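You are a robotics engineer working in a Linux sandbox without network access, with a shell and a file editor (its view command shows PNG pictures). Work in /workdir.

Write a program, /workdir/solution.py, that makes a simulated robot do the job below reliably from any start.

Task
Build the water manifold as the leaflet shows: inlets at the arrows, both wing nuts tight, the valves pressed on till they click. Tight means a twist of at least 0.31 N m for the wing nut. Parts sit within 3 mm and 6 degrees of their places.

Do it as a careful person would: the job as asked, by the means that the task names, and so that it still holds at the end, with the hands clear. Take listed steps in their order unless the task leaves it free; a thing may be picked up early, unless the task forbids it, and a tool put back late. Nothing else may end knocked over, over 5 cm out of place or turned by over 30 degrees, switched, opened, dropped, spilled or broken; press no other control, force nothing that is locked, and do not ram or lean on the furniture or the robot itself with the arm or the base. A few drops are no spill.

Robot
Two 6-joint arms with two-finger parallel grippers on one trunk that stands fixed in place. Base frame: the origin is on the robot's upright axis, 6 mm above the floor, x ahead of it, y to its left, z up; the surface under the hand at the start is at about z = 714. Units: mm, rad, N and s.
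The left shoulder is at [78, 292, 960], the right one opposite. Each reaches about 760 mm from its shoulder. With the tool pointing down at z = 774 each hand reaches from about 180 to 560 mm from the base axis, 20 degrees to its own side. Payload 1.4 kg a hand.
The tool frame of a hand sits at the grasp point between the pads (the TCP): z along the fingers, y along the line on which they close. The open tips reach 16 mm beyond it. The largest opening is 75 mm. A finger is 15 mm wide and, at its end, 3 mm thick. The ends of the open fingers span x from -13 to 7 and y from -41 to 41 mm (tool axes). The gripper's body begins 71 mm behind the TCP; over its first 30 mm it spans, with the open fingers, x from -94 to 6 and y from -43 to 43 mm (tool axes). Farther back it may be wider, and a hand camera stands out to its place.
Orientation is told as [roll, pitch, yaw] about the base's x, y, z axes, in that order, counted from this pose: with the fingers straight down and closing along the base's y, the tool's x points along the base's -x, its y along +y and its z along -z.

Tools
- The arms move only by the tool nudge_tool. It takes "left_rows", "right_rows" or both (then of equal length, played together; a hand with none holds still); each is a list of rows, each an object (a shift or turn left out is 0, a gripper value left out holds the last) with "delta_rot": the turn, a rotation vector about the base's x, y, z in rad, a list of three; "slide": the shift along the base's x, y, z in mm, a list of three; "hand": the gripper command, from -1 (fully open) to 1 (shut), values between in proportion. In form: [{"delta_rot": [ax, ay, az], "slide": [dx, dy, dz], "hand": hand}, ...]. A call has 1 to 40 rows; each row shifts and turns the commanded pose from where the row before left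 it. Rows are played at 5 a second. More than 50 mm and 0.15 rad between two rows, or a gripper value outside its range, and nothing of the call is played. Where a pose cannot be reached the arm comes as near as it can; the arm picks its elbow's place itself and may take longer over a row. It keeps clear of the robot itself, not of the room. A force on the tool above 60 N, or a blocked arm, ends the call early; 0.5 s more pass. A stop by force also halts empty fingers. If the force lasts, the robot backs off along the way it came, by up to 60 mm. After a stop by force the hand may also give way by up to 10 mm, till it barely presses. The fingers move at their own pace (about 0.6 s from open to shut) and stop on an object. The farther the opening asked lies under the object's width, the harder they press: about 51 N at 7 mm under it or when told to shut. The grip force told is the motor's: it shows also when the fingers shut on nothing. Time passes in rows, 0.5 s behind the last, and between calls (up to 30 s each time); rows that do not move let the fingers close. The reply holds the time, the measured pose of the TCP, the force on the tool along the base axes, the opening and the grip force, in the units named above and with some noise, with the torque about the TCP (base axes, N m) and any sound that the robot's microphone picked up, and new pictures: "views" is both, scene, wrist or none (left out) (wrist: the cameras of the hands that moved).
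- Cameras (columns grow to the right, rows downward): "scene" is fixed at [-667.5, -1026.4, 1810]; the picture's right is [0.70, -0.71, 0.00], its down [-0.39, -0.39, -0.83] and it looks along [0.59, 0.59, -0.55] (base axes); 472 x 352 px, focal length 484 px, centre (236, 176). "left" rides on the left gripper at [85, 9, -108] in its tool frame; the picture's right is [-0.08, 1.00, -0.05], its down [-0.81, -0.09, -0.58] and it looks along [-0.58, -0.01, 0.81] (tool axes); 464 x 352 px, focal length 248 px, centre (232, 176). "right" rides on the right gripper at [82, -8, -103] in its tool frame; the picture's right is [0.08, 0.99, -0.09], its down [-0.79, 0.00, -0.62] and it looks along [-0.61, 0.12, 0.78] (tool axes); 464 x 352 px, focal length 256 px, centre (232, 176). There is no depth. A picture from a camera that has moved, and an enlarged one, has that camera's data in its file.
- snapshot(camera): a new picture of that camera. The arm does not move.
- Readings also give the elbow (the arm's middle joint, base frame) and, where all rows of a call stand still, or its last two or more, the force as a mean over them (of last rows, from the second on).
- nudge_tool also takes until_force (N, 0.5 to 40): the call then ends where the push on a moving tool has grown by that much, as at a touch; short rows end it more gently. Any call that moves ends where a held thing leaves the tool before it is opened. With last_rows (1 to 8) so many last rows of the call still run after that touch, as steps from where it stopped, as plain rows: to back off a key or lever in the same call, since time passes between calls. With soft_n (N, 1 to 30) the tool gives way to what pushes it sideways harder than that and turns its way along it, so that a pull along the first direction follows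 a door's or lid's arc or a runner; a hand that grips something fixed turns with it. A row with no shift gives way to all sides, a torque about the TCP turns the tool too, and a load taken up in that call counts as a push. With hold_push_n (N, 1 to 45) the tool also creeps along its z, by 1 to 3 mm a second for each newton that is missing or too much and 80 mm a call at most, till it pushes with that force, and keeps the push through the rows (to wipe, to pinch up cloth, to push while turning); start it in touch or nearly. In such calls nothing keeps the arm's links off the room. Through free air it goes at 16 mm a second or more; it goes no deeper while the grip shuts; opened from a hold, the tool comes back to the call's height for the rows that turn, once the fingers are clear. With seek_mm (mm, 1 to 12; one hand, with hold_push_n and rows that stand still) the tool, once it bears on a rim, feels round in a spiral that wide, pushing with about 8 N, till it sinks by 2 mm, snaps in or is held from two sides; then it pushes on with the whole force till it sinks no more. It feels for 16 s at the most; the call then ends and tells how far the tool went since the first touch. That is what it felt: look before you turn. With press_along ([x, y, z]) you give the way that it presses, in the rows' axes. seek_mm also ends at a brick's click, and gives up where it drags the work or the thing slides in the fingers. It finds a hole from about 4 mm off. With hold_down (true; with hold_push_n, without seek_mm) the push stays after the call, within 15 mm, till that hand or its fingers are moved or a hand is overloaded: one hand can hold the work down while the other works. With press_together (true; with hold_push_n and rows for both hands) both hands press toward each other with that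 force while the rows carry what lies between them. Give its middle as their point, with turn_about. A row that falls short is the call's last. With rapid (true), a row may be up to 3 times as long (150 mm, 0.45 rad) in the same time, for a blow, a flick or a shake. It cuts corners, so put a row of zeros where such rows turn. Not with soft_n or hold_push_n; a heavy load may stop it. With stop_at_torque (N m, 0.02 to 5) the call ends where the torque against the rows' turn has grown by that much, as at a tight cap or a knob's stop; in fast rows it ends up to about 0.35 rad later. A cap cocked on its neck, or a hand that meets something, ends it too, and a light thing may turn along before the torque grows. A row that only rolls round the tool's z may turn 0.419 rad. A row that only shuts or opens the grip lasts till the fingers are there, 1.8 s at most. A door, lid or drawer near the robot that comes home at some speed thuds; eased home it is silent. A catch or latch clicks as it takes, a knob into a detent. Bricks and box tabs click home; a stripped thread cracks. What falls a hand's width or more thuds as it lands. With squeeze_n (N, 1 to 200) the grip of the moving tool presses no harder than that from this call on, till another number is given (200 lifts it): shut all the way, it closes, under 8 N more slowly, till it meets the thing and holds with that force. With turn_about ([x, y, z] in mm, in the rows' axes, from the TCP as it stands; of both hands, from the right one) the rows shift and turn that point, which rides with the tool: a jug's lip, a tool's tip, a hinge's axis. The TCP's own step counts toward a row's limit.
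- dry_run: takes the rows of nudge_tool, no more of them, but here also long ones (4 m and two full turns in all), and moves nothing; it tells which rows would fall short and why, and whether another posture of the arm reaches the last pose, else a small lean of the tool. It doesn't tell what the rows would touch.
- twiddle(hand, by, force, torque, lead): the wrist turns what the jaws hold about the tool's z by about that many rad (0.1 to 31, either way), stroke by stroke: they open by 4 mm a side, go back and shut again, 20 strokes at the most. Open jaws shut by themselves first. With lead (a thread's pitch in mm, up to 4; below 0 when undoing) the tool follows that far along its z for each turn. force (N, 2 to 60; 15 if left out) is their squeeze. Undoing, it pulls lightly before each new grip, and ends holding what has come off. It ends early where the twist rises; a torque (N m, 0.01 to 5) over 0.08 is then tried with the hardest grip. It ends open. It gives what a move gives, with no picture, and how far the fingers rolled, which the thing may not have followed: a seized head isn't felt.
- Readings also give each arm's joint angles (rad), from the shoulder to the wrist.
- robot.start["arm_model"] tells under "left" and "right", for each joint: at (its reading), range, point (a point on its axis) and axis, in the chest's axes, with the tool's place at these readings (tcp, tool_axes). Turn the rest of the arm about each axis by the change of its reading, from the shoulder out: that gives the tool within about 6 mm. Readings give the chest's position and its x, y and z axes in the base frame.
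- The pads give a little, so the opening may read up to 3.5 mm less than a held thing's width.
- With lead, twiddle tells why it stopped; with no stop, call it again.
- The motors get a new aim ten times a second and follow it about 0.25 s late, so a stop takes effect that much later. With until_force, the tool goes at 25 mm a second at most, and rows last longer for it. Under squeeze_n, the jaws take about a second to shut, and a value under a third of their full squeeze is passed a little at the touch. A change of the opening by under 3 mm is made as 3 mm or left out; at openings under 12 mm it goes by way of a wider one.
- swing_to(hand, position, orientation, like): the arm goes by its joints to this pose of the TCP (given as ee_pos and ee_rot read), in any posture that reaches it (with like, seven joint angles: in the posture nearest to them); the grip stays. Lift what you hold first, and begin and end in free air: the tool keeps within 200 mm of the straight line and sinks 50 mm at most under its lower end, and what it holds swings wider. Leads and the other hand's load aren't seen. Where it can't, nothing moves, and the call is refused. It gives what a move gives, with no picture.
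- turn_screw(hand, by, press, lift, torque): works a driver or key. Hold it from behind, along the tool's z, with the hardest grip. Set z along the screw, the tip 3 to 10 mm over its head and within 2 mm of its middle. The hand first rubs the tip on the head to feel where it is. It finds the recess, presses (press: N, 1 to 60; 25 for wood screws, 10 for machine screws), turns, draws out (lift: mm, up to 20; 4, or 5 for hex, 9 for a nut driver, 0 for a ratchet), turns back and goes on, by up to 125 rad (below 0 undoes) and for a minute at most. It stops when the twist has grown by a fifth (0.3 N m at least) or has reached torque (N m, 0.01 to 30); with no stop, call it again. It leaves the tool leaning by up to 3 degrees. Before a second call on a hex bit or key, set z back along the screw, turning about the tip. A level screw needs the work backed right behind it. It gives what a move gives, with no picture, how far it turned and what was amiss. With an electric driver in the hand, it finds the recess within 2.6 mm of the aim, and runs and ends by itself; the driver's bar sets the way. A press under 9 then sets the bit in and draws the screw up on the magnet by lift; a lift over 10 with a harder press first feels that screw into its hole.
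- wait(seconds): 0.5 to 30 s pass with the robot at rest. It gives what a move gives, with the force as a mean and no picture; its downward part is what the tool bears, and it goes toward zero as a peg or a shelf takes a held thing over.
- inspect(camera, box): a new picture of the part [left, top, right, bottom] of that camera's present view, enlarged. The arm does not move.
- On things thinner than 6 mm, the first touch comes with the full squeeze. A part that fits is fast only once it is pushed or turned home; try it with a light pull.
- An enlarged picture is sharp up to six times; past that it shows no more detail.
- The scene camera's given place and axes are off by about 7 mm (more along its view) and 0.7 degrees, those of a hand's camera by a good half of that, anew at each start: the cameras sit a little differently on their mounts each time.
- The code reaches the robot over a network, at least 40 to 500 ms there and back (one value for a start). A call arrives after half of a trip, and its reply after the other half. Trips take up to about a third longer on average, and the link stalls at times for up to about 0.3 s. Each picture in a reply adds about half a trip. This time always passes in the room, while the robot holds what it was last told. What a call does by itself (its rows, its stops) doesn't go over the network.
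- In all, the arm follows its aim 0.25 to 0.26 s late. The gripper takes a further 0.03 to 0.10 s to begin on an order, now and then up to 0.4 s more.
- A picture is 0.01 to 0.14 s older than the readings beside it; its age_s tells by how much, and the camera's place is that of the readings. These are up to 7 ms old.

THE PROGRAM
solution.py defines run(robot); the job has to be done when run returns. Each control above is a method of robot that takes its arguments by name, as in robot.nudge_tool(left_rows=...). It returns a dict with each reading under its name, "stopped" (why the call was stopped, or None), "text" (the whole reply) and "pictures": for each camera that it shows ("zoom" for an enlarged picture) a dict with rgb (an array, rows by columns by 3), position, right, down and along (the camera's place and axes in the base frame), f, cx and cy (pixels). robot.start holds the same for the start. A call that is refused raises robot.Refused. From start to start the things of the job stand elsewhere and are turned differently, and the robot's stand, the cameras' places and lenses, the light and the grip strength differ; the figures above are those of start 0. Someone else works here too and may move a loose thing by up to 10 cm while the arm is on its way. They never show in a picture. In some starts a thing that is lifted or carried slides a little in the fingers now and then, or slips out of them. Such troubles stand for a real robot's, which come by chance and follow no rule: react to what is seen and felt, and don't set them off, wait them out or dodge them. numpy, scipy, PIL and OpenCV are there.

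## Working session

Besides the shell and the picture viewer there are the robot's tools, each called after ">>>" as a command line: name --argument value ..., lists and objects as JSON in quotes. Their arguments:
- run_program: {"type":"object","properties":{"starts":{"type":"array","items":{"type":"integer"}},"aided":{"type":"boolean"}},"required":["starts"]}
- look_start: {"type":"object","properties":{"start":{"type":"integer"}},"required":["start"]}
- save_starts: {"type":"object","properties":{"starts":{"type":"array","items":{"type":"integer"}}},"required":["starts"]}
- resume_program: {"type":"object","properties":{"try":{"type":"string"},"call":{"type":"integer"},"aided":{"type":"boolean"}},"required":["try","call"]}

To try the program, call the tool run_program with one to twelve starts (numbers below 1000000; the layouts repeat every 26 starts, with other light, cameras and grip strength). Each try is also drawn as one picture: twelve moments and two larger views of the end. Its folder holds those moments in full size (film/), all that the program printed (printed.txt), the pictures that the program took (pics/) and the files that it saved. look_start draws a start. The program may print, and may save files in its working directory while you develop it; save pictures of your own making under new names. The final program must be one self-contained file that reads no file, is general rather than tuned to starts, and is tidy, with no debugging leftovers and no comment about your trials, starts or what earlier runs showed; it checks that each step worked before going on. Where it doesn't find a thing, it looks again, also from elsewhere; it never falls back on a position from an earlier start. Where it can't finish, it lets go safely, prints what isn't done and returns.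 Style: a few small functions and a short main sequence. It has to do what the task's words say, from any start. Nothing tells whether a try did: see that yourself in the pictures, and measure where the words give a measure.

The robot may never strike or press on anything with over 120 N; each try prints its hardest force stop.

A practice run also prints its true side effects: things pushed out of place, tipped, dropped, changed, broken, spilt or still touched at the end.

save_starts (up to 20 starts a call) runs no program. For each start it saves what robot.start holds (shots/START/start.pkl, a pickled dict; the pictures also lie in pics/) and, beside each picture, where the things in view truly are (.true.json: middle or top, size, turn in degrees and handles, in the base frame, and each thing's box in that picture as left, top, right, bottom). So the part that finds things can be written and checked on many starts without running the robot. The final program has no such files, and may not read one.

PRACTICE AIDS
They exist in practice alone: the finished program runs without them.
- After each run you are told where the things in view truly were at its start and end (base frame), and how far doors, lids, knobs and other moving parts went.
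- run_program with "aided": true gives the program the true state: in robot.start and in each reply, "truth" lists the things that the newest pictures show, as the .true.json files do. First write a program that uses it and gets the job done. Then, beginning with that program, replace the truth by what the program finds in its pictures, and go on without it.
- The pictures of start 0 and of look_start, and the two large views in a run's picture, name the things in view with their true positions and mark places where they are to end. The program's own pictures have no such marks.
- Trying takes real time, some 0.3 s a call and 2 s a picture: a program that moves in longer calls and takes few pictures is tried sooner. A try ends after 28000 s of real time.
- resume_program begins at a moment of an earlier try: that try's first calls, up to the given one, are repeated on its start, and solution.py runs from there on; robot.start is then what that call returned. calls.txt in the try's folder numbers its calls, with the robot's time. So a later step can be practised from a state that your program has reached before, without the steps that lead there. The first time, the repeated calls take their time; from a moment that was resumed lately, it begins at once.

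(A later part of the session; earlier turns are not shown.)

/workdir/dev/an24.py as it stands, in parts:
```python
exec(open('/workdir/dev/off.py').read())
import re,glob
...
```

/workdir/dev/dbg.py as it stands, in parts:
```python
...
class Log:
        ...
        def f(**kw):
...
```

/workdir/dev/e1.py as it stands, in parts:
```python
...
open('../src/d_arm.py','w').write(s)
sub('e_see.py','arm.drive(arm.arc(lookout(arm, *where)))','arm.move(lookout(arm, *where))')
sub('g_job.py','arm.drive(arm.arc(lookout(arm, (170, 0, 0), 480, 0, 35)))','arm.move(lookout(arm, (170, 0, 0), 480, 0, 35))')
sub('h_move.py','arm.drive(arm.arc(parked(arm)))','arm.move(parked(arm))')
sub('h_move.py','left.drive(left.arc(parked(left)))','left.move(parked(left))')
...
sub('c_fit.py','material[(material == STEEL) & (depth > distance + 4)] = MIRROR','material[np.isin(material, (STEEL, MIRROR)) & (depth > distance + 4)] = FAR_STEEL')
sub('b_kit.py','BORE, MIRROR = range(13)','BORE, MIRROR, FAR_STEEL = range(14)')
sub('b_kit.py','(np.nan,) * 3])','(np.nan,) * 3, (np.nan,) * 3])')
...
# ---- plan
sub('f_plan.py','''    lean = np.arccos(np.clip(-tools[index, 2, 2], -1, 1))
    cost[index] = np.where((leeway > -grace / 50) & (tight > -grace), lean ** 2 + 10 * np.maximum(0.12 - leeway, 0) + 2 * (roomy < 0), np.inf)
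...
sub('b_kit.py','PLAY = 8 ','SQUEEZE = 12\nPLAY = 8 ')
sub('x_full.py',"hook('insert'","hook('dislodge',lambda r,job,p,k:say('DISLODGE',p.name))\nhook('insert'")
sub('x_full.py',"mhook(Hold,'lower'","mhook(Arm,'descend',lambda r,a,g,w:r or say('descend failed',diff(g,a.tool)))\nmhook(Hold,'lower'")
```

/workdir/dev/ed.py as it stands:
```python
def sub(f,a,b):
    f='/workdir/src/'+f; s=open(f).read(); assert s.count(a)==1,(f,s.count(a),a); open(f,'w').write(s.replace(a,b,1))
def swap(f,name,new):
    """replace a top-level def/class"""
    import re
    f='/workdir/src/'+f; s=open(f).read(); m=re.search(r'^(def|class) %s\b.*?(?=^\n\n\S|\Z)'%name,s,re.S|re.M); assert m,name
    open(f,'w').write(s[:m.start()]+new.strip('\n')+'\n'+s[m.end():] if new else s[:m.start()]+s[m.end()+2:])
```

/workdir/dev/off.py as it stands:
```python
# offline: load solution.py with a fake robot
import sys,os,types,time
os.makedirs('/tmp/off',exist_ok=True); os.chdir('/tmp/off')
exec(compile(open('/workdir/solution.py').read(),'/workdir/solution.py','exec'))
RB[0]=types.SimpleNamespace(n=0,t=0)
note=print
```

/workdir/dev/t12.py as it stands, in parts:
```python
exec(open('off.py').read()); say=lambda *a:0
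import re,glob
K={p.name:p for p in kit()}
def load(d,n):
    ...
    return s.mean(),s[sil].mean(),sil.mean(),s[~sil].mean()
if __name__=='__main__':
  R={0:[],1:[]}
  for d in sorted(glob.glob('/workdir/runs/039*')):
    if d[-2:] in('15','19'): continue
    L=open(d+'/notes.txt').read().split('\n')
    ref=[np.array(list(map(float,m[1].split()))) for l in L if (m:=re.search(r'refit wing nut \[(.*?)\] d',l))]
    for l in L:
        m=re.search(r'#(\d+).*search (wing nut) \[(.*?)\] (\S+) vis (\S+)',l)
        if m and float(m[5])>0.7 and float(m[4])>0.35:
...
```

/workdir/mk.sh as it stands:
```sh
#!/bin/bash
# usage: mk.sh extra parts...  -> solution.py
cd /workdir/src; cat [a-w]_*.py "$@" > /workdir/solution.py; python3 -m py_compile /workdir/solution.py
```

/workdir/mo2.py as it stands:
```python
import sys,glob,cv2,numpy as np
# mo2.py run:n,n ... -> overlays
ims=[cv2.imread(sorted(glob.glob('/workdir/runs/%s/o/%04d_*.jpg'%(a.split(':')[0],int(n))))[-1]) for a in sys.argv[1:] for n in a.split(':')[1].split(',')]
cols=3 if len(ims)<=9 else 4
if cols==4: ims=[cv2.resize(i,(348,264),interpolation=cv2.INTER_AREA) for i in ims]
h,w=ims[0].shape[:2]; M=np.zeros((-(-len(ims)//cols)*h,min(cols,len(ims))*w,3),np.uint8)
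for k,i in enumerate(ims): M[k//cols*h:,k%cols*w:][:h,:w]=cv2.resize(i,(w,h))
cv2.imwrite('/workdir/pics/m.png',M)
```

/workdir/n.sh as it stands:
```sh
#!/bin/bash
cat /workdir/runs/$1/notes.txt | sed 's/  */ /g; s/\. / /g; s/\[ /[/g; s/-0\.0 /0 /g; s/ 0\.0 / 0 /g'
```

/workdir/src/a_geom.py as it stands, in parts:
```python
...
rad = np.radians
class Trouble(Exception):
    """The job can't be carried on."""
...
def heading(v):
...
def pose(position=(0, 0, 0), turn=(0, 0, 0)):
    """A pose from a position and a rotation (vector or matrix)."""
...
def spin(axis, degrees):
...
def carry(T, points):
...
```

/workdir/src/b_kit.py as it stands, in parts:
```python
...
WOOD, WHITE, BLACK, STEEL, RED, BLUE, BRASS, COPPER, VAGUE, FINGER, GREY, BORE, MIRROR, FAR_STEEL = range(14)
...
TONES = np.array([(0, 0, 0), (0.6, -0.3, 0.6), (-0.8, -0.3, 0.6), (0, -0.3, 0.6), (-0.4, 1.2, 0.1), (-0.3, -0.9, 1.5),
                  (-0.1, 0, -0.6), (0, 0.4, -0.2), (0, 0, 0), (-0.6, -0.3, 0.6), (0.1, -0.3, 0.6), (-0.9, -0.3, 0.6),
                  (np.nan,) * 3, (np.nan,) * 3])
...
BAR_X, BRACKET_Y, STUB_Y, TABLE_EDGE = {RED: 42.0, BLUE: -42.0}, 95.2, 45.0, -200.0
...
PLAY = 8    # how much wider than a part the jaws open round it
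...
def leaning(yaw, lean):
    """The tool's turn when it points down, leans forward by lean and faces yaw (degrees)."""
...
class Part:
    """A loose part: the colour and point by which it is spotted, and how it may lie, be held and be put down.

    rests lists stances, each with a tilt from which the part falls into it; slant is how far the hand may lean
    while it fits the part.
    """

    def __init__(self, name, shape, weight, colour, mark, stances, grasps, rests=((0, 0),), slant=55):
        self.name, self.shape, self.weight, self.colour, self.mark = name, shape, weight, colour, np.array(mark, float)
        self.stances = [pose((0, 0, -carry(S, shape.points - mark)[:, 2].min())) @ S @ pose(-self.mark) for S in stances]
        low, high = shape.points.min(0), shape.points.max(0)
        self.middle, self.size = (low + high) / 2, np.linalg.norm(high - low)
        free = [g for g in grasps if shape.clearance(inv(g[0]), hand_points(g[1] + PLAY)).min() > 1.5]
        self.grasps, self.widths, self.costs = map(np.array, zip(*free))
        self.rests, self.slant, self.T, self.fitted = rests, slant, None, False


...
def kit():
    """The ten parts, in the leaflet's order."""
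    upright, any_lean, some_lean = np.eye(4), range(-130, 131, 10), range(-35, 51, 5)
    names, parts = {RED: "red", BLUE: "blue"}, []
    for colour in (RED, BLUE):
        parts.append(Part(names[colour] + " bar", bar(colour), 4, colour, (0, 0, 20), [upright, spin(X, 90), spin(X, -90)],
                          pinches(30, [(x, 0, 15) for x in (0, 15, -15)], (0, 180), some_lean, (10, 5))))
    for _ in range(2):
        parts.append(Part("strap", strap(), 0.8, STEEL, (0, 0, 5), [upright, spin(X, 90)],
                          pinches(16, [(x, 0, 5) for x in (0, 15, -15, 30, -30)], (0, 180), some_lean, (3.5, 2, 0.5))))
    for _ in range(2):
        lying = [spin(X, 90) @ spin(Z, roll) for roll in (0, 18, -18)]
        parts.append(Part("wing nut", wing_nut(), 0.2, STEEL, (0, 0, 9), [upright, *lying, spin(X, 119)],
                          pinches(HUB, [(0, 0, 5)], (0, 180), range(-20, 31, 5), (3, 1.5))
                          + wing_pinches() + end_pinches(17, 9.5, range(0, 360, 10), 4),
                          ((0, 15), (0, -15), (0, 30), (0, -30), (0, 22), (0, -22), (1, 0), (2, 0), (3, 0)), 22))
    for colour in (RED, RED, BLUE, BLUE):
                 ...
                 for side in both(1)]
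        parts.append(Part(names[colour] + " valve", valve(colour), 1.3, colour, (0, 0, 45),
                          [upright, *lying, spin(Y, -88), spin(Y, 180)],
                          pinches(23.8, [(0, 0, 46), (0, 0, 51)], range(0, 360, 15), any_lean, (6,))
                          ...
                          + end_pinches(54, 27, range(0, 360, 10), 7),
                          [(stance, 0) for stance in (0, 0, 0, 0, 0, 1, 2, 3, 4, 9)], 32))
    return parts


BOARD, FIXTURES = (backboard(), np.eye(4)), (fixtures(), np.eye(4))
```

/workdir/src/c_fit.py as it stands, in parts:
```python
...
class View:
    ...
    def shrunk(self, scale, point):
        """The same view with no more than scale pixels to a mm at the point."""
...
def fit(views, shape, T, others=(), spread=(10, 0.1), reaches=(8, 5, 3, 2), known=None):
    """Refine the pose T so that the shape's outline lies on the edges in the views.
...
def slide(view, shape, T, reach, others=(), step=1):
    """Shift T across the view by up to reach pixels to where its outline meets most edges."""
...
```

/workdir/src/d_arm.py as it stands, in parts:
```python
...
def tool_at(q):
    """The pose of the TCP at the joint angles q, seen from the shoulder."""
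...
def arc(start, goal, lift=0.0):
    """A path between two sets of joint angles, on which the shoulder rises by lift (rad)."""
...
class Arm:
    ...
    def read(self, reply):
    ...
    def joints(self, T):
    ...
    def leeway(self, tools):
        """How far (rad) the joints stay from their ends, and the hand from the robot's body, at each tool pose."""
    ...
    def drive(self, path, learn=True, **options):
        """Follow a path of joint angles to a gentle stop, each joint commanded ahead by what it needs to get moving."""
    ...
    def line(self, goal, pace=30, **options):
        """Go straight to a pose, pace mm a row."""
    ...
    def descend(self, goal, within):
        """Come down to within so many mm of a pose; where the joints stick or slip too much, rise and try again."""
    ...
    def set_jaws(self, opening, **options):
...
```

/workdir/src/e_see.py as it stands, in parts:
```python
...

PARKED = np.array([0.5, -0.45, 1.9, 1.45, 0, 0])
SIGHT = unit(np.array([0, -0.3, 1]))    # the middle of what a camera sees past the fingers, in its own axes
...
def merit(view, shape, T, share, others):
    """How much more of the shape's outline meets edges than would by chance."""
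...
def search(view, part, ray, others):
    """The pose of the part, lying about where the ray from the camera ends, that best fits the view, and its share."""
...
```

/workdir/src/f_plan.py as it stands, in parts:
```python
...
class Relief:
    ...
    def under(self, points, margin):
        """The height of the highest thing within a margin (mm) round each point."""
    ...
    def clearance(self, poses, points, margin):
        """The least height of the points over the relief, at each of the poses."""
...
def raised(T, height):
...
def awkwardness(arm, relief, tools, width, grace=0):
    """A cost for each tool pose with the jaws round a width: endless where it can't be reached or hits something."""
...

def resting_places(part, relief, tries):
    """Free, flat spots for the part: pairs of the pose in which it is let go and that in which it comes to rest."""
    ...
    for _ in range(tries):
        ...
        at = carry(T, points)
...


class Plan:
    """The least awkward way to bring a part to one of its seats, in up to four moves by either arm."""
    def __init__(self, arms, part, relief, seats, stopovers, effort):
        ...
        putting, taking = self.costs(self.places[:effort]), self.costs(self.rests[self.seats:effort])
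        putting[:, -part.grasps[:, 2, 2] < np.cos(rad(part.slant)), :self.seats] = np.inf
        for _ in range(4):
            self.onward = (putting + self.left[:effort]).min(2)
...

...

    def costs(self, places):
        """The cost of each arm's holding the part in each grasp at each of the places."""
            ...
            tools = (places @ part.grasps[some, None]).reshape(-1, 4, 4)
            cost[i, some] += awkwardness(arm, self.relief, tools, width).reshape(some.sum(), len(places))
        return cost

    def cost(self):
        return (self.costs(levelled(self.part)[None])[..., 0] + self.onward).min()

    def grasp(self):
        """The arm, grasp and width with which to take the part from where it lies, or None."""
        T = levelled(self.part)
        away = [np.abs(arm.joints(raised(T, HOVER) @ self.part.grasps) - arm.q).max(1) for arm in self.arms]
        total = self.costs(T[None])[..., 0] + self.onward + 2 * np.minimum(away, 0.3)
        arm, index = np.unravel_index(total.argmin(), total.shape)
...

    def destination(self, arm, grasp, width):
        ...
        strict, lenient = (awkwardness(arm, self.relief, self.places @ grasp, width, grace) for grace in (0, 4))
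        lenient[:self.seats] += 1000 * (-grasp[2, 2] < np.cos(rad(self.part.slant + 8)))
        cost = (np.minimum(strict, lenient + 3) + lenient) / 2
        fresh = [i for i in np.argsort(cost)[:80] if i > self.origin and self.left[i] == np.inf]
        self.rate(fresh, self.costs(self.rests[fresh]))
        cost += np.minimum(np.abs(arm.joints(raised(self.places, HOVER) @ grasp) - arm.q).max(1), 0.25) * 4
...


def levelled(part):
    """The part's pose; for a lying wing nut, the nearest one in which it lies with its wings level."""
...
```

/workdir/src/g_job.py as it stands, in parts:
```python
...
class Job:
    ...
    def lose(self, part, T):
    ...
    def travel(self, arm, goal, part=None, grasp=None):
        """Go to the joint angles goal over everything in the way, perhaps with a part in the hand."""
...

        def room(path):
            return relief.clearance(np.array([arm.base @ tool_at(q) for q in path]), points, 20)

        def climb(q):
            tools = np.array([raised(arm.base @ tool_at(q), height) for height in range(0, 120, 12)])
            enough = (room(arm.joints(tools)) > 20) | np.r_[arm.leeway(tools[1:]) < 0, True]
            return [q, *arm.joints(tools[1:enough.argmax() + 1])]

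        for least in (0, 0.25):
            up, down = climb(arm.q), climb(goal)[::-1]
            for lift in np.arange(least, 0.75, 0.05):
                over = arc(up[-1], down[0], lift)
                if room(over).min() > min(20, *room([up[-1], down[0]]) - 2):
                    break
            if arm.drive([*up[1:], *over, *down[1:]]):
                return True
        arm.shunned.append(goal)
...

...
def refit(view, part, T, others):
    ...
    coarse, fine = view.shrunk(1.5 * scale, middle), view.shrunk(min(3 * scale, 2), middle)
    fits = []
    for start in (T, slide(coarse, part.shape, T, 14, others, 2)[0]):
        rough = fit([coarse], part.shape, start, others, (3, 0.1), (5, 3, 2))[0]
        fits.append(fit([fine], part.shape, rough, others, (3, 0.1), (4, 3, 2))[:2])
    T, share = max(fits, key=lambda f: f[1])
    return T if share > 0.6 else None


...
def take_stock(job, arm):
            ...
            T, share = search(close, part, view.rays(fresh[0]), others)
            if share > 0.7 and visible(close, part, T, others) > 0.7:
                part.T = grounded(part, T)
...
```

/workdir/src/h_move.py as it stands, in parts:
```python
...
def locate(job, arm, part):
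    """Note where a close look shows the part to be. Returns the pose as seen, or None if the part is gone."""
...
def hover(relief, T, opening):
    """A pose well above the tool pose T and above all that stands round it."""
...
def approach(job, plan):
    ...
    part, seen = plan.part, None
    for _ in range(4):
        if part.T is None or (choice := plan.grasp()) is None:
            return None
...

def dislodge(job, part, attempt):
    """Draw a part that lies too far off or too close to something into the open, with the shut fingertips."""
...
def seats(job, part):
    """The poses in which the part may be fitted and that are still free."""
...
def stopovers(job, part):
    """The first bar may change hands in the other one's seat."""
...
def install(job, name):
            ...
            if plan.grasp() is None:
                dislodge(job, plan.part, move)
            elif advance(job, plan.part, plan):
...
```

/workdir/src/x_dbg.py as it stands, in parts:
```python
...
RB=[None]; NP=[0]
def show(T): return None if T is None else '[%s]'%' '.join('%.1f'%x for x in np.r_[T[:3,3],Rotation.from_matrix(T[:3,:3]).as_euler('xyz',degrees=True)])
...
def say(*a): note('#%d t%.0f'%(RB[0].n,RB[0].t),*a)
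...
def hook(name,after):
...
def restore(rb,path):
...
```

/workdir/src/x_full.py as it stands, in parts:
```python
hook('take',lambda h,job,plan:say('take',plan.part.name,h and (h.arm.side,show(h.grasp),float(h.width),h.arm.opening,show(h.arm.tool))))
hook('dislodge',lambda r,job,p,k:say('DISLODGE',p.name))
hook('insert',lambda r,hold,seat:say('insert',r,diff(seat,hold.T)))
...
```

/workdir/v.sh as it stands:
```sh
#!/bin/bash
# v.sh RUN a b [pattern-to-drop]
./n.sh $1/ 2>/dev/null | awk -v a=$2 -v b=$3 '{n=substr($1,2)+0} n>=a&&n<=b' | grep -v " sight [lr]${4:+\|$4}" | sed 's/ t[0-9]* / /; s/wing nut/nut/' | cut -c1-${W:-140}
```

View /workdir/pics/m.png

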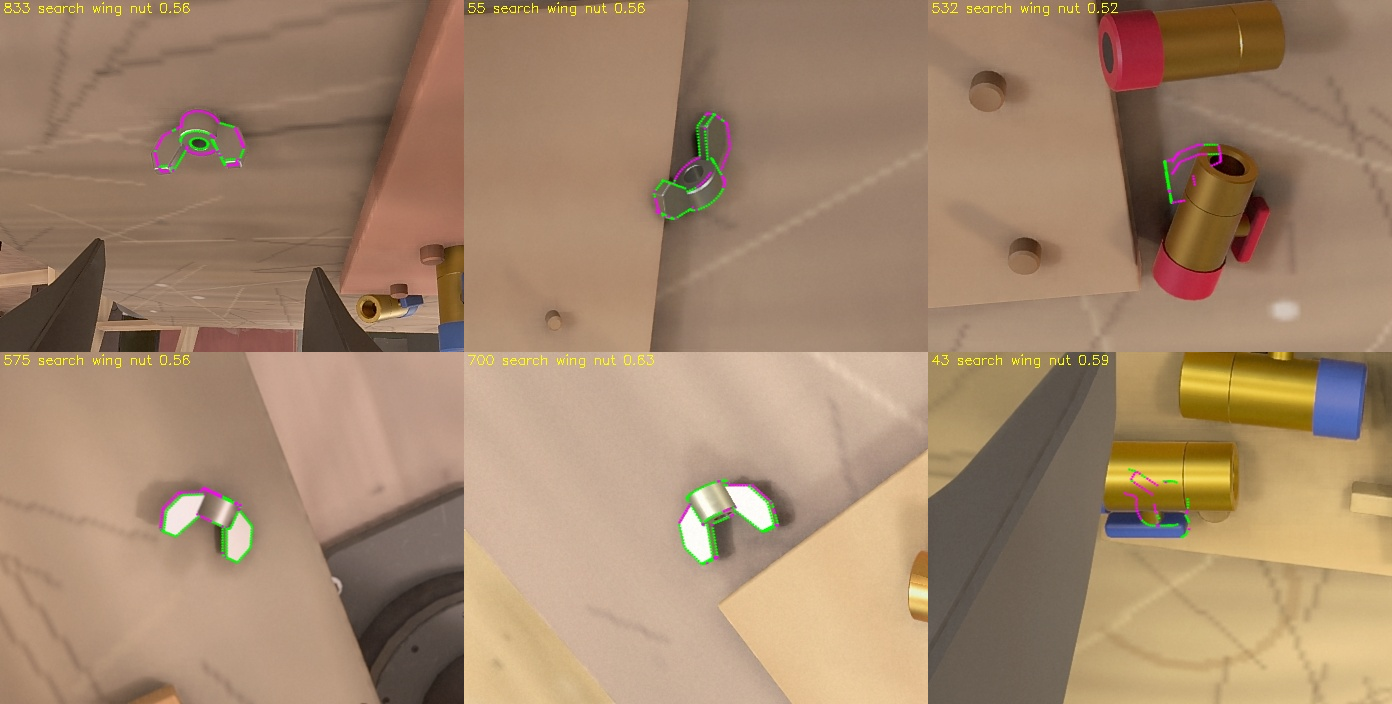

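```bash
cd /workdir/dev && cat > t13.py <<'EOF'
exec(open('t12.py').read().split("if __name__")[0].replace("'off.py'","'/workdir/dev/off.py'"))
C=[]
for d in sorted(glob.glob('/workdir/runs/039*')):
    if d[-2:] in('15','19'): continue
    L=open(d+'/notes.txt').read().split('\n')
    ref=[np.array(list(map(float,m[1].split()))) for l in L if (m:=re.search(r'refit wing nut \[(.*?)\] d',l))]
    for l in L:
        m=re.search(r'#(\d+).*search (wing nut) \[(.*?)\] (\S+) vis (\S+)',l)
        if m and float(m[5])>0.7 and float(m[4])>0.3:
            v,view,others=load(d,int(m[1])); true=any(np.linalg.norm(v['T'][:2,3]-q[:2])<14 for q in ref) or float(m[4])>.8
            inside=min(s.clearance(T,carry(v['T'],K['wing nut'].shape.points)).min() for s,T in [FIXTURES,*others[1:]])
            C.append((true,view.shrunk(2,v['T'][:3,3]),v['T'],others,inside,d[-2:],m[1]))
base=TONES.copy()
for name,tone in (('now',base[STEEL]),('nan',(np.nan,)*3)):
    TONES[STEEL]=tone
    r=[(c[0],round(fit([c[1]],K['wing nut'].shape,c[2],c[3],(6,.25),(3,2,2))[1],2),round(float(c[4])),c[5],c[6]) for c in C]
    print(name,'true',np.percentile([x[1] for x in r if x[0]],[0,5,10,25,50]),np.percentile([x[2] for x in r if x[0]],[0,5,10,25,50]),'false',sorted([x[1:] for x in r if not x[0]])[::-1][:9])
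EOF
python3 t13.py
```

```text
now true [0.5  0.58 0.64 0.68 0.74] [-6.  -5.2 -3.4 -2.   0. ] false [(0.52, -7, '24', '43'), (0.51, -5, '18', '532'), (0.44, -4, '21', '47'), (0.42, -7, '17', '60'), (0.4, 30, '14', '584'), (0.39, 30, '17', '842'), (0.39, -5, '18', '582'), (0.38, 30, '17', '866'), (0.38, 30, '17', '660')]
nan true [0.5  0.6  0.65 0.68 0.75] [-6.  -5.2 -3.4 -2.   0. ] false [(0.58, -7, '24', '43'), (0.51, -5, '18', '532'), (0.45, -4, '21', '47'), (0.43, 9, '17', '1035'), (0.43, -5, '18', '582'), (0.42, 30, '14', '628'), (0.41, 30, '17', '1006'), (0.41, 8, '17', '1024'), (0.41, 0, '17', '710')]
```

```bash
cd /workdir/dev && python3 - <<'EOF'
from ed import *
sub('e_see.py','PARKED = np.array([0.5, -0.45, 1.9, 1.45, 0, 0])','PARKED = np.array([0.5, -0.45, 1.95, 1.3, 0, 0])')
sub('g_job.py','''        for least in (0, 0.25):
            up, down = climb(arm.q), climb(goal)[::-1]
            for lift in np.arange(least, 0.75, 0.05):
                over = arc(up[-1], down[0], lift)
                if room(over).min() > min(20, *room([up[-1], down[0]]) - 2):
                    break
            if arm.drive([*up[1:], *over, *down[1:]]):
''','''        for least in (0, 0.25):
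            up, down = climb(arm.q), climb(goal)[::-1]
            needed = np.minimum(20, room([up[-1], down[0]]).min(0) - 2)
            over = max((arc(up[-1], down[0], lift) for lift in np.arange(least, 0.75, 0.05)),
                       key=lambda path: min((room(path) - needed).min(), 0))
            if arm.drive([*up[1:], *over, *down[1:]]):
''')
sub('g_job.py','''            return relief.clearance(np.array([arm.base @ tool_at(q) for q in path]), points, 20)
''','''            tools = np.array([arm.base @ tool_at(q) for q in path])
            return np.c_[relief.clearance(tools, points, 20), 200 * arm.leeway(tools)]
''')
sub('g_job.py','(room(arm.joints(tools)) > 20)','(room(arm.joints(tools))[:, 0] > 20)')
# soft slant
sub('f_plan.py','''        putting[:, -part.grasps[:, 2, 2] < np.cos(rad(part.slant)), :self.seats] = np.inf
''','''        putting[..., :self.seats] += overlean(part, part.grasps)[:, None]
''')
sub('f_plan.py','''        lenient[:self.seats] += 1000 * (-grasp[2, 2] < np.cos(rad(self.part.slant + 8)))
        cost = (np.minimum(strict, lenient + 3) + lenient) / 2
''','''        cost = (np.minimum(strict, lenient + 3) + lenient) / 2
        cost[:self.seats] += overlean(self.part, grasp) / 2
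''')
sub('f_plan.py','''def resting_places(''','''def overlean(part, grasps):
    """The cost of fitting the part with the hand leaning as in these grasps."""
    return (np.maximum(np.degrees(np.arccos(np.clip(-grasps[..., 2, 2], -1, 1))) - part.slant, 0) / 6) ** 2


def resting_places(''')
sub('f_plan.py','''    def costs(self, places):''','''    def costs(self, places, grace=0):''')
sub('f_plan.py','awkwardness(arm, self.relief, tools, width).reshape','awkwardness(arm, self.relief, tools, width, grace).reshape')
sub('f_plan.py','''    def cost(self):
        return (self.costs(levelled(self.part)[None])[..., 0] + self.onward).min()
''','''    def totals(self):
        """The cost of the whole way for each arm and first grasp; those that only just fail are a last resort."""
        strict, lenient = (self.costs(levelled(self.part)[None], grace)[..., 0] for grace in (0, 1.5))
        return np.minimum(strict, lenient + 2) + self.onward

    def cost(self):
        return self.totals().min()
''')
sub('f_plan.py','''    def grasp(self):
        """The arm, grasp and width with which to take the part from where it lies, or None."""''','''    def grasp(self, inertia=2):
        """The arm, grasp and width with which to take the part from where it lies, or None."""''')
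sub('f_plan.py','total = self.costs(T[None])[..., 0] + self.onward + 2 * np.minimum(away, 0.3)','total = self.totals() + inertia * np.minimum(away, 0.3)')
sub('h_move.py','''    for _ in range(4):
        if part.T is None or (choice := plan.grasp()) is None:''','''    for inertia in (2, 4, 12, 36, 100):
        if part.T is None or (choice := plan.grasp(inertia)) is None:''')
# parts
sub('b_kit.py','''    rests lists stances, each with a tilt from which the part falls into it; slant is how far the hand may lean
    while it fits the part.
    """

    def __init__(self, name, shape, weight, colour, mark, stances, grasps, rests=((0, 0),), slant=55):
''','''    share is how much of its outline must show for the part to count as found; rests lists stances, each with a tilt
    from which the part falls into it; slant is how far the hand may well lean while it fits the part.
    """

    def __init__(self, name, shape, weight, colour, mark, share, stances, grasps, rests=((0, 0),), slant=25):
''')
sub('b_kit.py','self.rests, self.slant, self.T, self.fitted = rests, slant, None, False','self.share, self.rests, self.slant, self.T, self.fitted = share, rests, slant, None, False')
sub('b_kit.py','colour, (0, 0, 20), [upright','colour, (0, 0, 20), 0.62, [upright')
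sub('b_kit.py','STEEL, (0, 0, 5), [upright','STEEL, (0, 0, 5), 0.8, [upright')
sub('b_kit.py','STEEL, (0, 0, 9), [upright','STEEL, (0, 0, 9), 0.55, [upright')
sub('b_kit.py','colour, (0, 0, 45),\n','colour, (0, 0, 45), 0.7,\n')
sub('b_kit.py','(3, 0)), 22))','(3, 0)), 18))')
sub('b_kit.py','range(-20, 31, 5), (3, 1.5))','range(-20, 36, 5), (3, 1.5))')
sub('b_kit.py','4, 9)], 32))','4, 9)]))')
sub('g_job.py','if share > 0.7 and visible','if share > part.share and visible')
sub('g_job.py','''    fits = []
    for start in (T, slide(coarse, part.shape, T, 14, others, 2)[0]):
        rough = fit([coarse], part.shape, start, others, (3, 0.1), (5, 3, 2))[0]
        fits.append(fit([fine], part.shape, rough, others, (3, 0.1), (4, 3, 2))[:2])
    T, share = max(fits, key=lambda f: f[1])
    return T if share > 0.6 else None
''','''    turns = range(0, 360, 15) if "valve" in part.name else range(-45, 46, 15) if part.name == "wing nut" else [0]
    guesses, fits = [slide(coarse, part.shape, T @ spin(Z, turn), 14, others, 2) for turn in turns], []
    for start, _ in [(T, 0), *sorted(guesses, key=lambda g: -merit(coarse, part.shape, *g, others))[:2]]:
        rough = fit([coarse], part.shape, start, others, (3, 0.1), (5, 3, 2))[0]
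        fits.append(fit([fine], part.shape, rough, others, (3, 0.1), (4, 3, 2))[:2])
    T, share = max(fits, key=lambda f: merit(fine, part.shape, *f, others))
    return T if share > min(part.share - 0.05, 0.6) else None
''')
swap('h_move.py','way_out','''
def hindrance(part, relief, way):
    """How ill it would suit to push the part 30 mm that way: into things, next to them, or away from the robot."""
    at = np.array([carry(pose(way * length) @ part.T, part.shape.points[::5]) for length in (4, 9, 15, 22, 30)])
    return (30 * np.mean(relief.under(at, 0) > at[..., 2] + 2) + 10 * np.mean(relief.under(at[-1], 14) > at[-1, :, 2] + 2)
            + 30 * (at[..., 0].min() < TABLE_EDGE + 20) + way[0] * max(part.T[0, 3], 20) / 20)
''')
swap('h_move.py','touches','''
def best_push(job, part, seed, count=12000):
    """The arm, first and last tool pose of a stroke with which the shut fingertips push the part into the open."""
    random, points, relief = np.random.default_rng(seed), carry(part.T, part.shape.points[::3]), job.relief(part)
    ways = np.array([spin(Z, yaw)[:3, 0] for yaw in range(0, 360, 15)])
    turns = np.array([spin(Z, side) @ spin(Y, -lean) @ leaning(yaw, 0) @ pose(-16 * Z)
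                      for side in (-30, 0, 30) for lean in range(0, 51, 10) for yaw in range(-120, 121, 15)])
    index, target, first = random.integers(len(ways), size=count), random.choice(points, count), random.choice(turns, count)
    way, offsets = ways[index], points - target[:, None]
    along, aside = np.vecdot(offsets, way[:, None]), np.vecdot(offsets, np.cross(Z, way)[:, None])
    behind = np.where((np.abs(aside) < 7) & (offsets[..., 2] > -1), -along, 0).max(1)
    depth = np.where(np.abs(aside) < 4, offsets[..., 2], 0).max(1)
    middle, last = first.copy(), first.copy()
    for tools, length in ((first, -random.uniform(5, 18, count)), (middle, 8), (last, 20)):
        tools[:, :3, 3] += target + way * (length - behind)[:, None]
    cost = np.array([hindrance(part, relief, way) for way in ways])[index] + np.abs(aside.mean(1)) / 6 + np.maximum(8 - depth, 0)
    cost = cost + [awkwardness(arm, job.relief(), raised(first, -1), -PLAY) + awkwardness(arm, relief, middle, -PLAY) / 2
                   + awkwardness(arm, relief, last, -PLAY) / 2 for arm in job.arms]
    arm, best = np.unravel_index(cost.argmin(), cost.shape)
    if cost.min() == np.inf:
        raise Trouble(f"a {part.name} lies out of reach")
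    return job.arms[arm], first[best], last[best]
''')
swap('h_move.py','dislodge','''
def dislodge(job, plan, attempt):
    """Push a part that lies too far off or too close to something, unless a closer look shows that it can be taken."""
    part, before = plan.part, carry(plan.part.T, plan.part.middle)
    arm, first, last = best_push(job, part, attempt)
    job.travel(arm, arm.joints(hover(job.relief(), first, 75)))
    seen = locate(job, arm, part)
    if seen is None or plan.grasp() is not None:
        return
    shift = carry(seen, part.middle) - before
    if np.linalg.norm(shift) < 12:
        arm.set_jaws(0, squeeze_n=200)
        arm.line(pose(shift) @ raised(first, 25), 6)
        arm.descend(pose(shift) @ first, 2)
        arm.line(pose(shift) @ last, 3, learn=False)
        arm.line(hover(plan.relief, arm.tool, 75), 8)
        arm.set_jaws(75)
        job.lose(part, arm.tool)
''')
sub('h_move.py','dislodge(job, plan.part, move)','dislodge(job, plan, move)')
sub('x_full.py',"hook('dislodge',lambda r,job,p,k:say('DISLODGE',p.name))","hook('best_push',lambda r,job,p,k:say('PUSH',p.name,show(p.T),show(r[1]),show(r[2])))")
EOF
cd .. && ./mk.sh x_dbg.py x_full.py && cd dev && cat > t10.py <<'EOF'
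exec(open('off.py').read()); say=lambda *a:0
np.set_printoptions(precision=2,suppress=True,linewidth=160)
import warnings; warnings.simplefilter('ignore')
def P(s): v=[float(x) for x in s.split()]; return pose(v[:3],Rotation.from_euler('xyz',v[3:],degrees=True).as_matrix())
for s,xy in ((3,(168,-372)),(5,(48,-264)),(5,(172,-280)),(7,(134,-380)),(9,(116,-336)),(11,(-32,367)),(18,(-72,376)),(17,(-107,390)),(14,(-80,363))):
    job=restore(RB[0],'/workdir/runs/0%d_start%d/d/cp_0.pkl'%(37 if s<13 else 39,s))
    if s==17: job.parts[5].T=P('-107.6 390.1 -7.7 91.6 0.2 -7.5')
    p=min([p for p in job.parts if p.T is not None],key=lambda p:np.linalg.norm(p.T[:2,3]-xy))
    if s==14: p.T=P('-80.1 363.3 -7.7 89.8 -13.1 -152.8')
    for o in job.parts[:2]: o.T=seats(job,o)[0]; o.fitted=True
    pl=Plan(job.arms,p,job.relief(p),seats(job,p),stopovers(job,p),200)
    t=time.time()
    print(s,p.name,show(p.T),'%.1f'%pl.cost(),end=' ')
    try: a,f,l=best_push(job,p,0); print(show(f@pose(16*Z)),'way %.0f'%heading((l-f)[:3,3]),'%.1f s'%(time.time()-t))
    except Trouble: print('none')
EOF
python3 t10.py
```

```text
3 blue valve [168.0 -371.8 -4.3 -86.9 16.0 -17.3] inf [179.8 -389.7 -6.8 144.0 -18.7 66.1] way 105 0.5 s
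5 strap [47.9 -263.7 1.9 -2.5 -1.4 14.4] 11.6 [125.4 -231.5 2.5 -160.6 -5.1 -105.9] way -150 0.6 s
5 blue valve [171.8 -280.2 -4.3 -85.2 -36.8 149.9] inf [188.5 -271.0 2.7 149.3 27.0 127.5] way -135 0.6 s
7 blue valve [134.3 -380.2 -4.3 87.8 16.8 -93.4] inf [150.2 -393.3 1.1 140.0 0.0 60.0] way 165 0.6 s
9 blue valve [116.0 -336.3 19.1 115.2 2.7 117.0] inf [141.3 -285.5 5.6 -140.0 0.0 -120.0] way -105 0.7 s
11 wing nut [-32.6 366.8 -7.4 88.0 20.8 -152.6] inf [-13.4 365.7 -7.9 180.0 0.0 180.0] way 165 0.8 s
18 wing nut [-71.9 375.6 -9.5 76.6 -16.9 -45.3] inf [-52.3 373.4 -12.9 -180.0 0.0 -135.0] way 165 0.9 s
17 wing nut [-107.6 390.1 -7.7 91.6 0.2 -7.5] 9.1 [-74.7 374.9 -10.6 180.0 0.0 -150.0] way 165 0.9 s
14 wing nut [-80.1 363.3 -7.7 89.8 -13.1 -152.8] inf [-60.8 365.7 -11.0 -169.7 17.2 -178.4] way 165 0.8 s
```

```bash
cd /workdir/dev && python3 - <<'EOF'
from ed import *
swap('h_move.py','best_push','''
def best_push(job, part, seed, count=20000):
    """The arm and three tool poses of a stroke in which the shut fingertips get behind the part and push it free."""
    random, points, relief = np.random.default_rng(seed), carry(part.T, part.shape.points[::3]), job.relief(part)
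    ways = np.array([spin(Z, yaw)[:3, 0] for yaw in range(0, 360, 15)])
    turns = np.array([spin(Z, side) @ spin(Y, -lean) @ leaning(yaw, 0) @ pose(-16 * Z)
                      for side in (-30, 0, 30) for lean in range(0, 51, 10) for yaw in range(-120, 121, 15)])
    index, bend, target = random.integers(24, size=count), random.integers(-3, 4, count), random.choice(points, count)
    inward, onward, offsets = ways[(index + bend) % 24], ways[index], points - target[:, None]
    lane = np.abs(np.vecdot(offsets, np.cross(Z, inward)[:, None])) < 5
    target += inward * np.where(lane & (offsets[..., 2] > -1), np.vecdot(offsets, inward[:, None]), 0).min(1)[:, None]
    tools = np.array([random.choice(turns, count)] * 3)
    tools[..., :3, 3] += target + [-random.uniform(6, 20, (count, 1)) * inward, 2 * inward, 2 * inward + 22 * onward]
    cost = (np.array([hindrance(part, relief, way) for way in ways])[index] + np.abs(bend) / 8
            + np.abs(np.cross(onward, points.mean(0) - target)[:, 2]) / 6 + np.maximum(8 - (lane * offsets[..., 2]).max(1), 0))
    cost = cost + [sum(awkwardness(arm, ground, raised(some, -1), -PLAY) for ground, some in zip((job.relief(), relief, relief), tools)) / 2
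                   for arm in job.arms]
    arm, best = np.unravel_index(cost.argmin(), cost.shape)
    if cost.min() == np.inf:
        raise Trouble(f"a {part.name} lies out of reach")
    return job.arms[arm], tools[:, best]
''')
swap('h_move.py','dislodge','''
def dislodge(job, plan, attempt):
    """Push a part that lies too far off or too close to something, unless a closer look shows that it can be taken."""
    part, before = plan.part, carry(plan.part.T, plan.part.middle)
    arm, tools = best_push(job, part, attempt)
    job.travel(arm, arm.joints(hover(job.relief(), tools[0], 75)))
    seen = locate(job, arm, part)
    if seen is None or plan.grasp() is not None or np.linalg.norm(carry(seen, part.middle) - before) > 12:
        return
    first, middle, last = pose(carry(seen, part.middle) - before) @ tools
    arm.set_jaws(0, squeeze_n=200)
    arm.line(raised(first, 25), 6)
    arm.descend(first, 2)
    for tool in (middle, last):
        arm.line(tool, 3, learn=False)
    arm.line(hover(plan.relief, arm.tool, 75), 8)
    arm.set_jaws(75)
    job.lose(part, arm.tool)
''')
sub('x_full.py',"show(r[1]),show(r[2])))","show(r[1][0]),show(r[1][2])))")
EOF
sed -i 's/a,f,l=best_push/a,(f,m,l)=best_push/; s/heading((l-f)/heading((l-m)/' t10.py; cd .. && ./mk.sh x_dbg.py x_full.py && cd dev && python3 t10.py; cd ..;  ./v.sh 039_start13 64 420 "refit\|wiggle" | cut -c1-100 | head -40
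```

```text
3 blue valve [168.0 -371.8 -4.3 -86.9 16.0 -17.3] inf [177.3 -304.2 -6.8 -141.0 9.6 -101.6] way -150 0.8 s
5 strap [47.9 -263.7 1.9 -2.5 -1.4 14.4] 11.6 [63.5 -277.8 2.4 -177.4 9.7 -134.8] way 150 1.0 s
5 blue valve [171.8 -280.2 -4.3 -85.2 -36.8 149.9] inf [181.7 -262.9 -9.0 -153.4 14.5 -116.6] way -120 1.0 s
7 blue valve [134.3 -380.2 -4.3 87.8 16.8 -93.4] inf [102.0 -403.4 4.4 140.0 0.0 90.0] way 165 0.9 s
9 blue valve [116.0 -336.3 19.1 115.2 2.7 117.0] inf [143.8 -286.2 6.3 -171.5 28.9 -162.8] way -120 1.1 s
11 wing nut [-32.6 366.8 -7.4 88.0 20.8 -152.6] inf [-11.7 371.5 -7.4 -180.0 0.0 -90.0] way 150 1.4 s
18 wing nut [-71.9 375.6 -9.5 76.6 -16.9 -45.3] inf [-47.1 372.0 -10.6 -165.6 14.0 -163.2] way 150 1.4 s
17 wing nut [-107.6 390.1 -7.7 91.6 0.2 -7.5] 9.1 [-71.9 373.9 -10.7 -174.6 19.3 165.9] way 165 1.4 s
14 wing nut [-80.1 363.3 -7.7 89.8 -13.1 -152.8] inf [-54.1 375.2 -11.2 -175.0 8.6 -179.6] way 150 1.3 s
#64 plan red bar [-1.4 204.3 1.2 -1.6 -0.6 0.1] 5.67
#77 take red bar ('right', '[-20.8 0 19.1 -179.8 44.9 -179.9]', 30.0, 29.9, '[-30.1 199.1 37.1 -175.
#79 dest [42.0 0 22.8 0 0.0 90.0] -1 0.0
#82 dest [42.0 0 22.8 0 0.0 90.0] -1 0.0
#92 descend failed [-1.1 -4.1 -2.6 -1.3 0.3 -0.4]
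#98 lower [-1.5 -1.0 18.1 -1.1 0.2 -0.6] [-5.4 -0.6 1.3]
#108 descend failed [-0.8 -4.4 -1.7 -1.4 0.3 -0.6]
#114 lower [-1.9 -1.2 18.8 -1.2 0.4 -0.7] [-2.8 -0.5 2.1]
#124 descend failed [-1.7 -3.6 -2.7 -1.2 0.4 -0.3]
#130 lower [-2.7 -0.4 18.5 -0.6 1.2 -1.0] [-1.3 -0.7 0.6]
#140 descend failed [-0.3 -2.8 -1.1 -0.9 0.1 -0.7]
#146 lower [-1.5 -0.9 16.9 -0.6 0.7 -0.8] [-3.2 -0.8 1.8]
#156 descend failed [-1.0 -3.4 -1.8 -1.3 0.4 -0.5]
#163 lower [-0.8 1.4 6.2 0.6 -0.1 0.2] [-7.3 -6.1 0.4]
#173 descend failed [0.6 -3.2 -1.7 -1.1 0.1 -0.8]
#179 lower [-1.1 -0.2 19.2 -1.0 0.3 -0.9] [-6.9 -0.9 0.9]
#179 insert False [-1.1 -1.7 19.2 -1.0 0.3 -0.9]
#182 dest [-42.0 0 22.8 0 0.0 90.0] 0 3.4
#185 dest [-42.0 0 22.8 0 0.0 90.0] 0 3.4
#201 lower [0.2 2.3 7.7 0.9 -0.4 0.2] [-5.4 -4 1.6]
#211 descend failed [0.5 -2.1 -0.6 -0.8 0 -0.5]
#219 lower [0.3 2.4 7.2 1.0 -0.3 0.2] [-5.1 -5.4 1 ]
#229 descend failed [-0.9 -2.9 -1.3 -0.9 0.1 -0.4]
#236 lower [-0.4 1.4 6.8 0.6 0 0.2] [-6.1 -4.9 2.5]
#250 lower [0.6 2.2 6.4 0.8 -0.3 0.2] [-4.7 -5.4 1.3]
#260 descend failed [-2.6 -1.6 -0.5 -0.6 1.1 -0.1]
#267 lower [-0.4 0.9 7.3 0.5 -0.1 0.0] [-5 -7.7 1 ]
#277 descend failed [-0.1 -2.1 0.8 -0.7 -0.2 -0.3]
#285 lower [-0.2 2.6 6.8 1.2 0.2 0.2] [-4.9 -5.9 1.3]
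#285 insert False [-0.2 1.1 6.8 1.2 0.2 0.2]
#288 dest [-42.0 0 22.8 0 0.0 90.0] 0 3.4
#298 descend failed [-1.2 -3.0 2.8 -1.0 0.3 -0.5]
#306 lower [-0.5 3.2 3.4 1.1 0.1 0.4] [-2.7 -1.8 1.3]
#324 lower [0 2.0 4.8 0.8 -0.2 0.1] [-5.1 -5.4 1.7]
#334 descend failed [-1.2 -4.4 -2.5 -1.5 0.4 -0.6]
#342 lower [-1.7 1.8 4.0 0.9 -0.1 0.1] [-5.7 -4.4 0.9]
#352 descend failed [-0.9 -2.8 1.6 -1.0 0.4 -0.4]
#360 lower [-0.2 2.8 4.1 1.1 -0.2 0.4] [-5.6 -5.2 1.8]
#370 descend failed [-3.0 -1.8 -1.2 -0.4 0.8 0.1]
#377 lower [-1.7 1.7 6.2 0.7 0.2 0.3] [-6.4 -8 2 ]
```

```bash
cd /workdir; ./v.sh 039_start14 60 260 "wiggle\|TEXT" | cut -c1-100 | head -36; python3 mo2.py 039_start14:$(grep "refit red bar" runs/039_start14/notes.txt | awk '{print substr($1,2)}' | sed -n '2,7p' | paste -sd,)
```

```text
#63 refit red bar [-8.2 -206.5 1.8 -0.3 0.2 -0.0] d [1.1 0.1 1.2 0.1 -0.1 0.1] 0.90
#67 take red bar ('right', '[-3.1 0 20.0 180.0 -0.1 179.8]', 30.0, 29.8, '[-15.3 -205.8 57.2 -179.7 
#69 refit red bar [-12.2 -205.1 36.6 -0.3 1.0 0.3] d [0.8 -0.1 -0.7 -0.1 -0.6 0.0] 0.90
#69 dest [42.0 0 22.8 0 0.0 90.0] -1 0.0
#72 refit red bar [43.3 -0.8 63.8 0.3 0.3 90.1] d [-0.1 0 -0.2 -0.1 0.1 0.0] 0.94
#72 dest [42.0 0 22.8 0 0.0 90.0] -1 0.0
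#75 refit red bar [41.8 -0.5 57.1 0.2 0.3 90.0] d [0.0 0 0 0 0 -0.0] 0.92
#85 lower [-0.7 0.5 0.1 0.1 0.1 0.1] [3.3 3.3 2.3]
#85 insert True [-0.7 0.5 0.1 0.1 0.1 0.1]
#91 refit red bar [41.6 0.6 24.2 0.3 0 89.9] d [0.3 0.1 1.3 -0.1 0.3 -0.2] 0.85
#91 FITTED red bar
#91 plan blue bar [-9.2 205.3 0.8 -1.8 0.3 -0.2] 2.64
#94 refit blue bar [-8.1 204.7 1.8 -0.3 -0.1 -0.0] d [1.1 -0.6 1.0 1.5 -0.3 0.2] 0.71
#102 descend failed [1.2 2.3 4.3 0.6 -0.4 0.2]
#104 take blue bar ('right', '[-4.4 0 21.6 179.8 45.6 179.7]', 30.0, 29.8, '[-21.9 200.4 37.3 -178.0
#106 refit blue bar [-19.2 199.4 14.1 -1.7 2.9 0.9] d [0 0.4 1.1 0.3 -0.9 0.2] 0.69
#106 dest [-42.0 0 22.8 0 0.0 90.0] -1 0.0
#108 sight failed
#109 refit blue bar [-46.4 -11.8 56.5 -0.1 3.6 88.6] d [0.7 0.1 -0.3 -0.4 -1.4 -0.2] 0.64
#109 dest [-42.0 0 22.8 0 0.0 90.0] -1 0.0
#111 sight failed
#112 refit blue bar None d None 0.60
#119 descend failed [-4.2 -6.2 0.2 -1.7 1.3 -0.6]
#125 lower [-2.9 -3.7 25.3 -0.8 0.8 -0.5] [-1.4 -5.6 10.3]
#127 sight failed
#128 refit blue bar None d None 0.25
#135 descend failed [-3.4 -4.6 -3.3 -1.3 0.9 -0.1]
#140 lower [-3.6 -4.2 25.9 -0.9 0.7 -0.2] [-1.5 -6 7.2]
#142 sight failed
#143 refit blue bar None d None 0.30
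#150 descend failed [-3.4 -4.2 -3.7 -1.0 0.7 -0.3]
#155 lower [-4.4 -3.5 25.5 -0.7 0.8 -0.2] [-4.9 -5 5.9]
#157 sight failed
#158 refit blue bar None d None 0.32
#165 descend failed [-1.8 -3.3 -2.4 -1.0 0.4 -0.2]
#170 lower [-2.7 -2.5 25.6 -0.5 0.6 -0.1] [-0.9 -2.1 5.7]
```

View /workdir/pics/m.png

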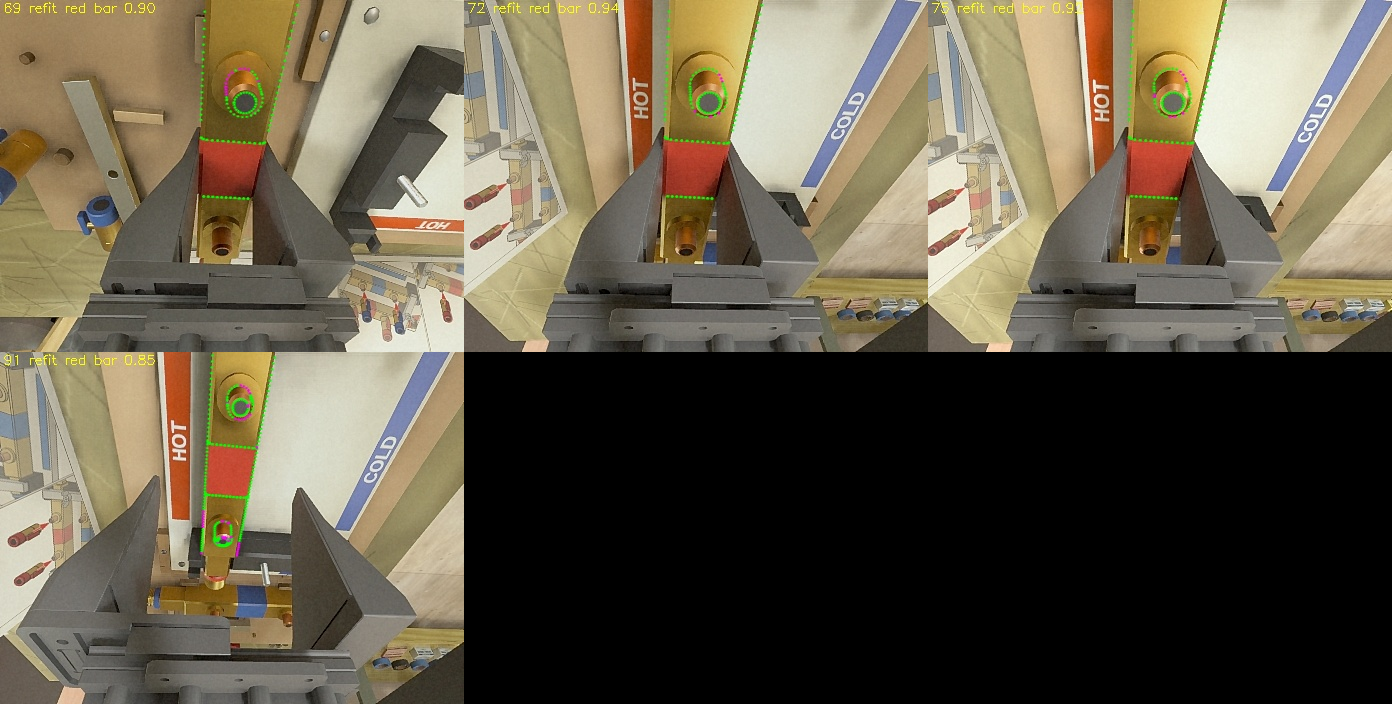

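```bash
cd /workdir; cat dev/an24.py | head -30; python3 - <<'EOF'
import re,glob
for d in sorted(glob.glob('runs/039*')):
    o=[]
    for l in open(d+'/notes.txt'):
        n=l.split()[0][1:]
        if m:=re.search(r"take wing nut \('(.).*?', '\[(.*?)\]', (\S+), (\S+),",l): o.append('\n   T%s@%s w%s o%s'%(m[1],n,m[3][:-2],m[4]) if m[3]!='14.8' else 'HUB')
        elif 'take wing nut None' in l: o.append('notake@'+n)
        elif 'left the tool' in l: o.append('SLIP@%s r%s'%(n,re.search(r'row (\d+)',l)[1]))
        elif 'FITTED wing' in l: o.append('FIT')
        elif re.search('stroke.*None',l): o.append('miss@'+n)
        elif o and 'T' in o[-1][:6] and (m:=re.search(r'dest \[(.*?)\]',l)) and o[-1]!='FIT': last=m[1]
        elif o and ' T' in o[-1][:6] and 'lower' in l: o.append('put tilt %s'%last.split()[3])
    print(d[-2:],*o)
EOF
```

```text
exec(open('/workdir/dev/off.py').read())
import re,glob
P=lambda s:(lambda v:pose(v[:3],Rotation.from_euler('xyz',v[3:],degrees=True).as_matrix()))(np.array(s.split(),float))
rows=[]
for d in sorted(glob.glob('/workdir/runs/%s_*'%sys.argv[1])):
  R={r['n']:r for r in pickle.load(open(d+'/d/rec.pkl','rb'))}; L=[l for l in open(d+'/notes.txt').read().split('\n') if l.startswith('#')]
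  fits=[(int(l.split()[0][1:]),P(m[1])) for l in L for m in [re.search(r'refit wing nut \[(.*?)\]',l)] if m]; slips=[int(l.split()[0][1:]) for l in L if 'left the tool' in l]
  for n,r in R.items():
    if 5<r['o'].get('squeeze_n',0)<40 and r['tool'][2,3]<50:
      T0=[T for k,T in fits if k<n][-1]; a=carry(inv(r['tool'])@T0,[(17.9,0,12),(-17.9,0,12)]); a=a[np.argsort(a[:,1])]
      nx=[(k,T) for k,T in fits if n<k<n+6]; s=[k-n for k in slips if n<k<n+16]; b=''
      if nx and not(s and s[0]==1): b=carry(inv(R[max(k for k in R if k<nx[0][0])]['tool'])@nx[0][1],[(17.9,0,12),(-17.9,0,12)]); b=b[np.argsort(b[:,1])]; b='x %5.1f %5.1f z %4.1f %4.1f'%(*b[:,0],*b[:,2])
      rows.append((np.degrees(np.arcsin(-r['tool'][2,0])),'%s %4d'%(d[-2:],n)+' x %5.1f %5.1f y %4.1f z %4.1f %4.1f'%(*a[:,0],a[:,1].mean(),*a[:,2])+' | %s %s'%(b,s or '')))
for l,t in sorted(rows): print('%3.0f'%l,t)
13 
   Tl@577 w36 o35.0 put tilt 15.0 HUB FIT 
   Tr@812 w36 o34.5 put tilt 14.4 HUB FIT
14 
   Tr@326 w36 o34.6 put tilt 28.9 HUB FIT notake@579 
   Tl@712 w36 o34.9 put tilt 90.0 
   Tl@740 w36 o34.4 put tilt 22.0 HUB FIT
15
16 
   Tl@183 w36 o34.4 SLIP@190 r5 HUB FIT SLIP@426 r1 SLIP@440 r1 
   Tr@459 w36 o34.4 put tilt 15.0 HUB FIT
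17 
   Tr@354 w36 o34.3 put tilt 30.0 HUB miss@444 miss@488 miss@594 FIT
18 
   Tr@206 w36 o34.5 put tilt 28.9 HUB FIT
19 
   Tl@296 w36 o35.1 put tilt 22.0 HUB FIT 
   Tr@535 w36 o34.8 put tilt 15.0 HUB miss@635 FIT
20 
   Tl@209 w36 o34.5 put tilt 15.0 HUB FIT SLIP@455 r4 
   Tr@470 w36 o35.1 put tilt 90.0 
   Tr@497 w36 o34.5 put tilt 14.4 HUB FIT
21 
   Tl@206 w36 o34.3 SLIP@209 r25 HUB miss@265 miss@277 FIT 
   Tr@494 w36 o34.2 SLIP@497 r16 HUB FIT
22 
   Tl@286 w36 o34.3 SLIP@293 r6 HUB FIT 
   Tr@520 w36 o34.4 put tilt 90.0 
   Tr@538 w36 o34.3 put tilt 90.0 notake@566 
   Tr@593 w36 o34.3 put tilt 15.0 HUB FIT
23 
   Tr@223 w36 o33.4 put tilt 30.0 
   Tr@256 w36 o35.0 put tilt 90.0 
   Tr@277 w36 o34.5 put tilt 15.0 HUB FIT notake@530 HUB miss@709 FIT
24 
   Tr@239 w36 o34.6 put tilt 15.0 HUB FIT SLIP@494 r4 
   Tl@511 w36 o34.6 SLIP@521 r8 HUB FIT
```

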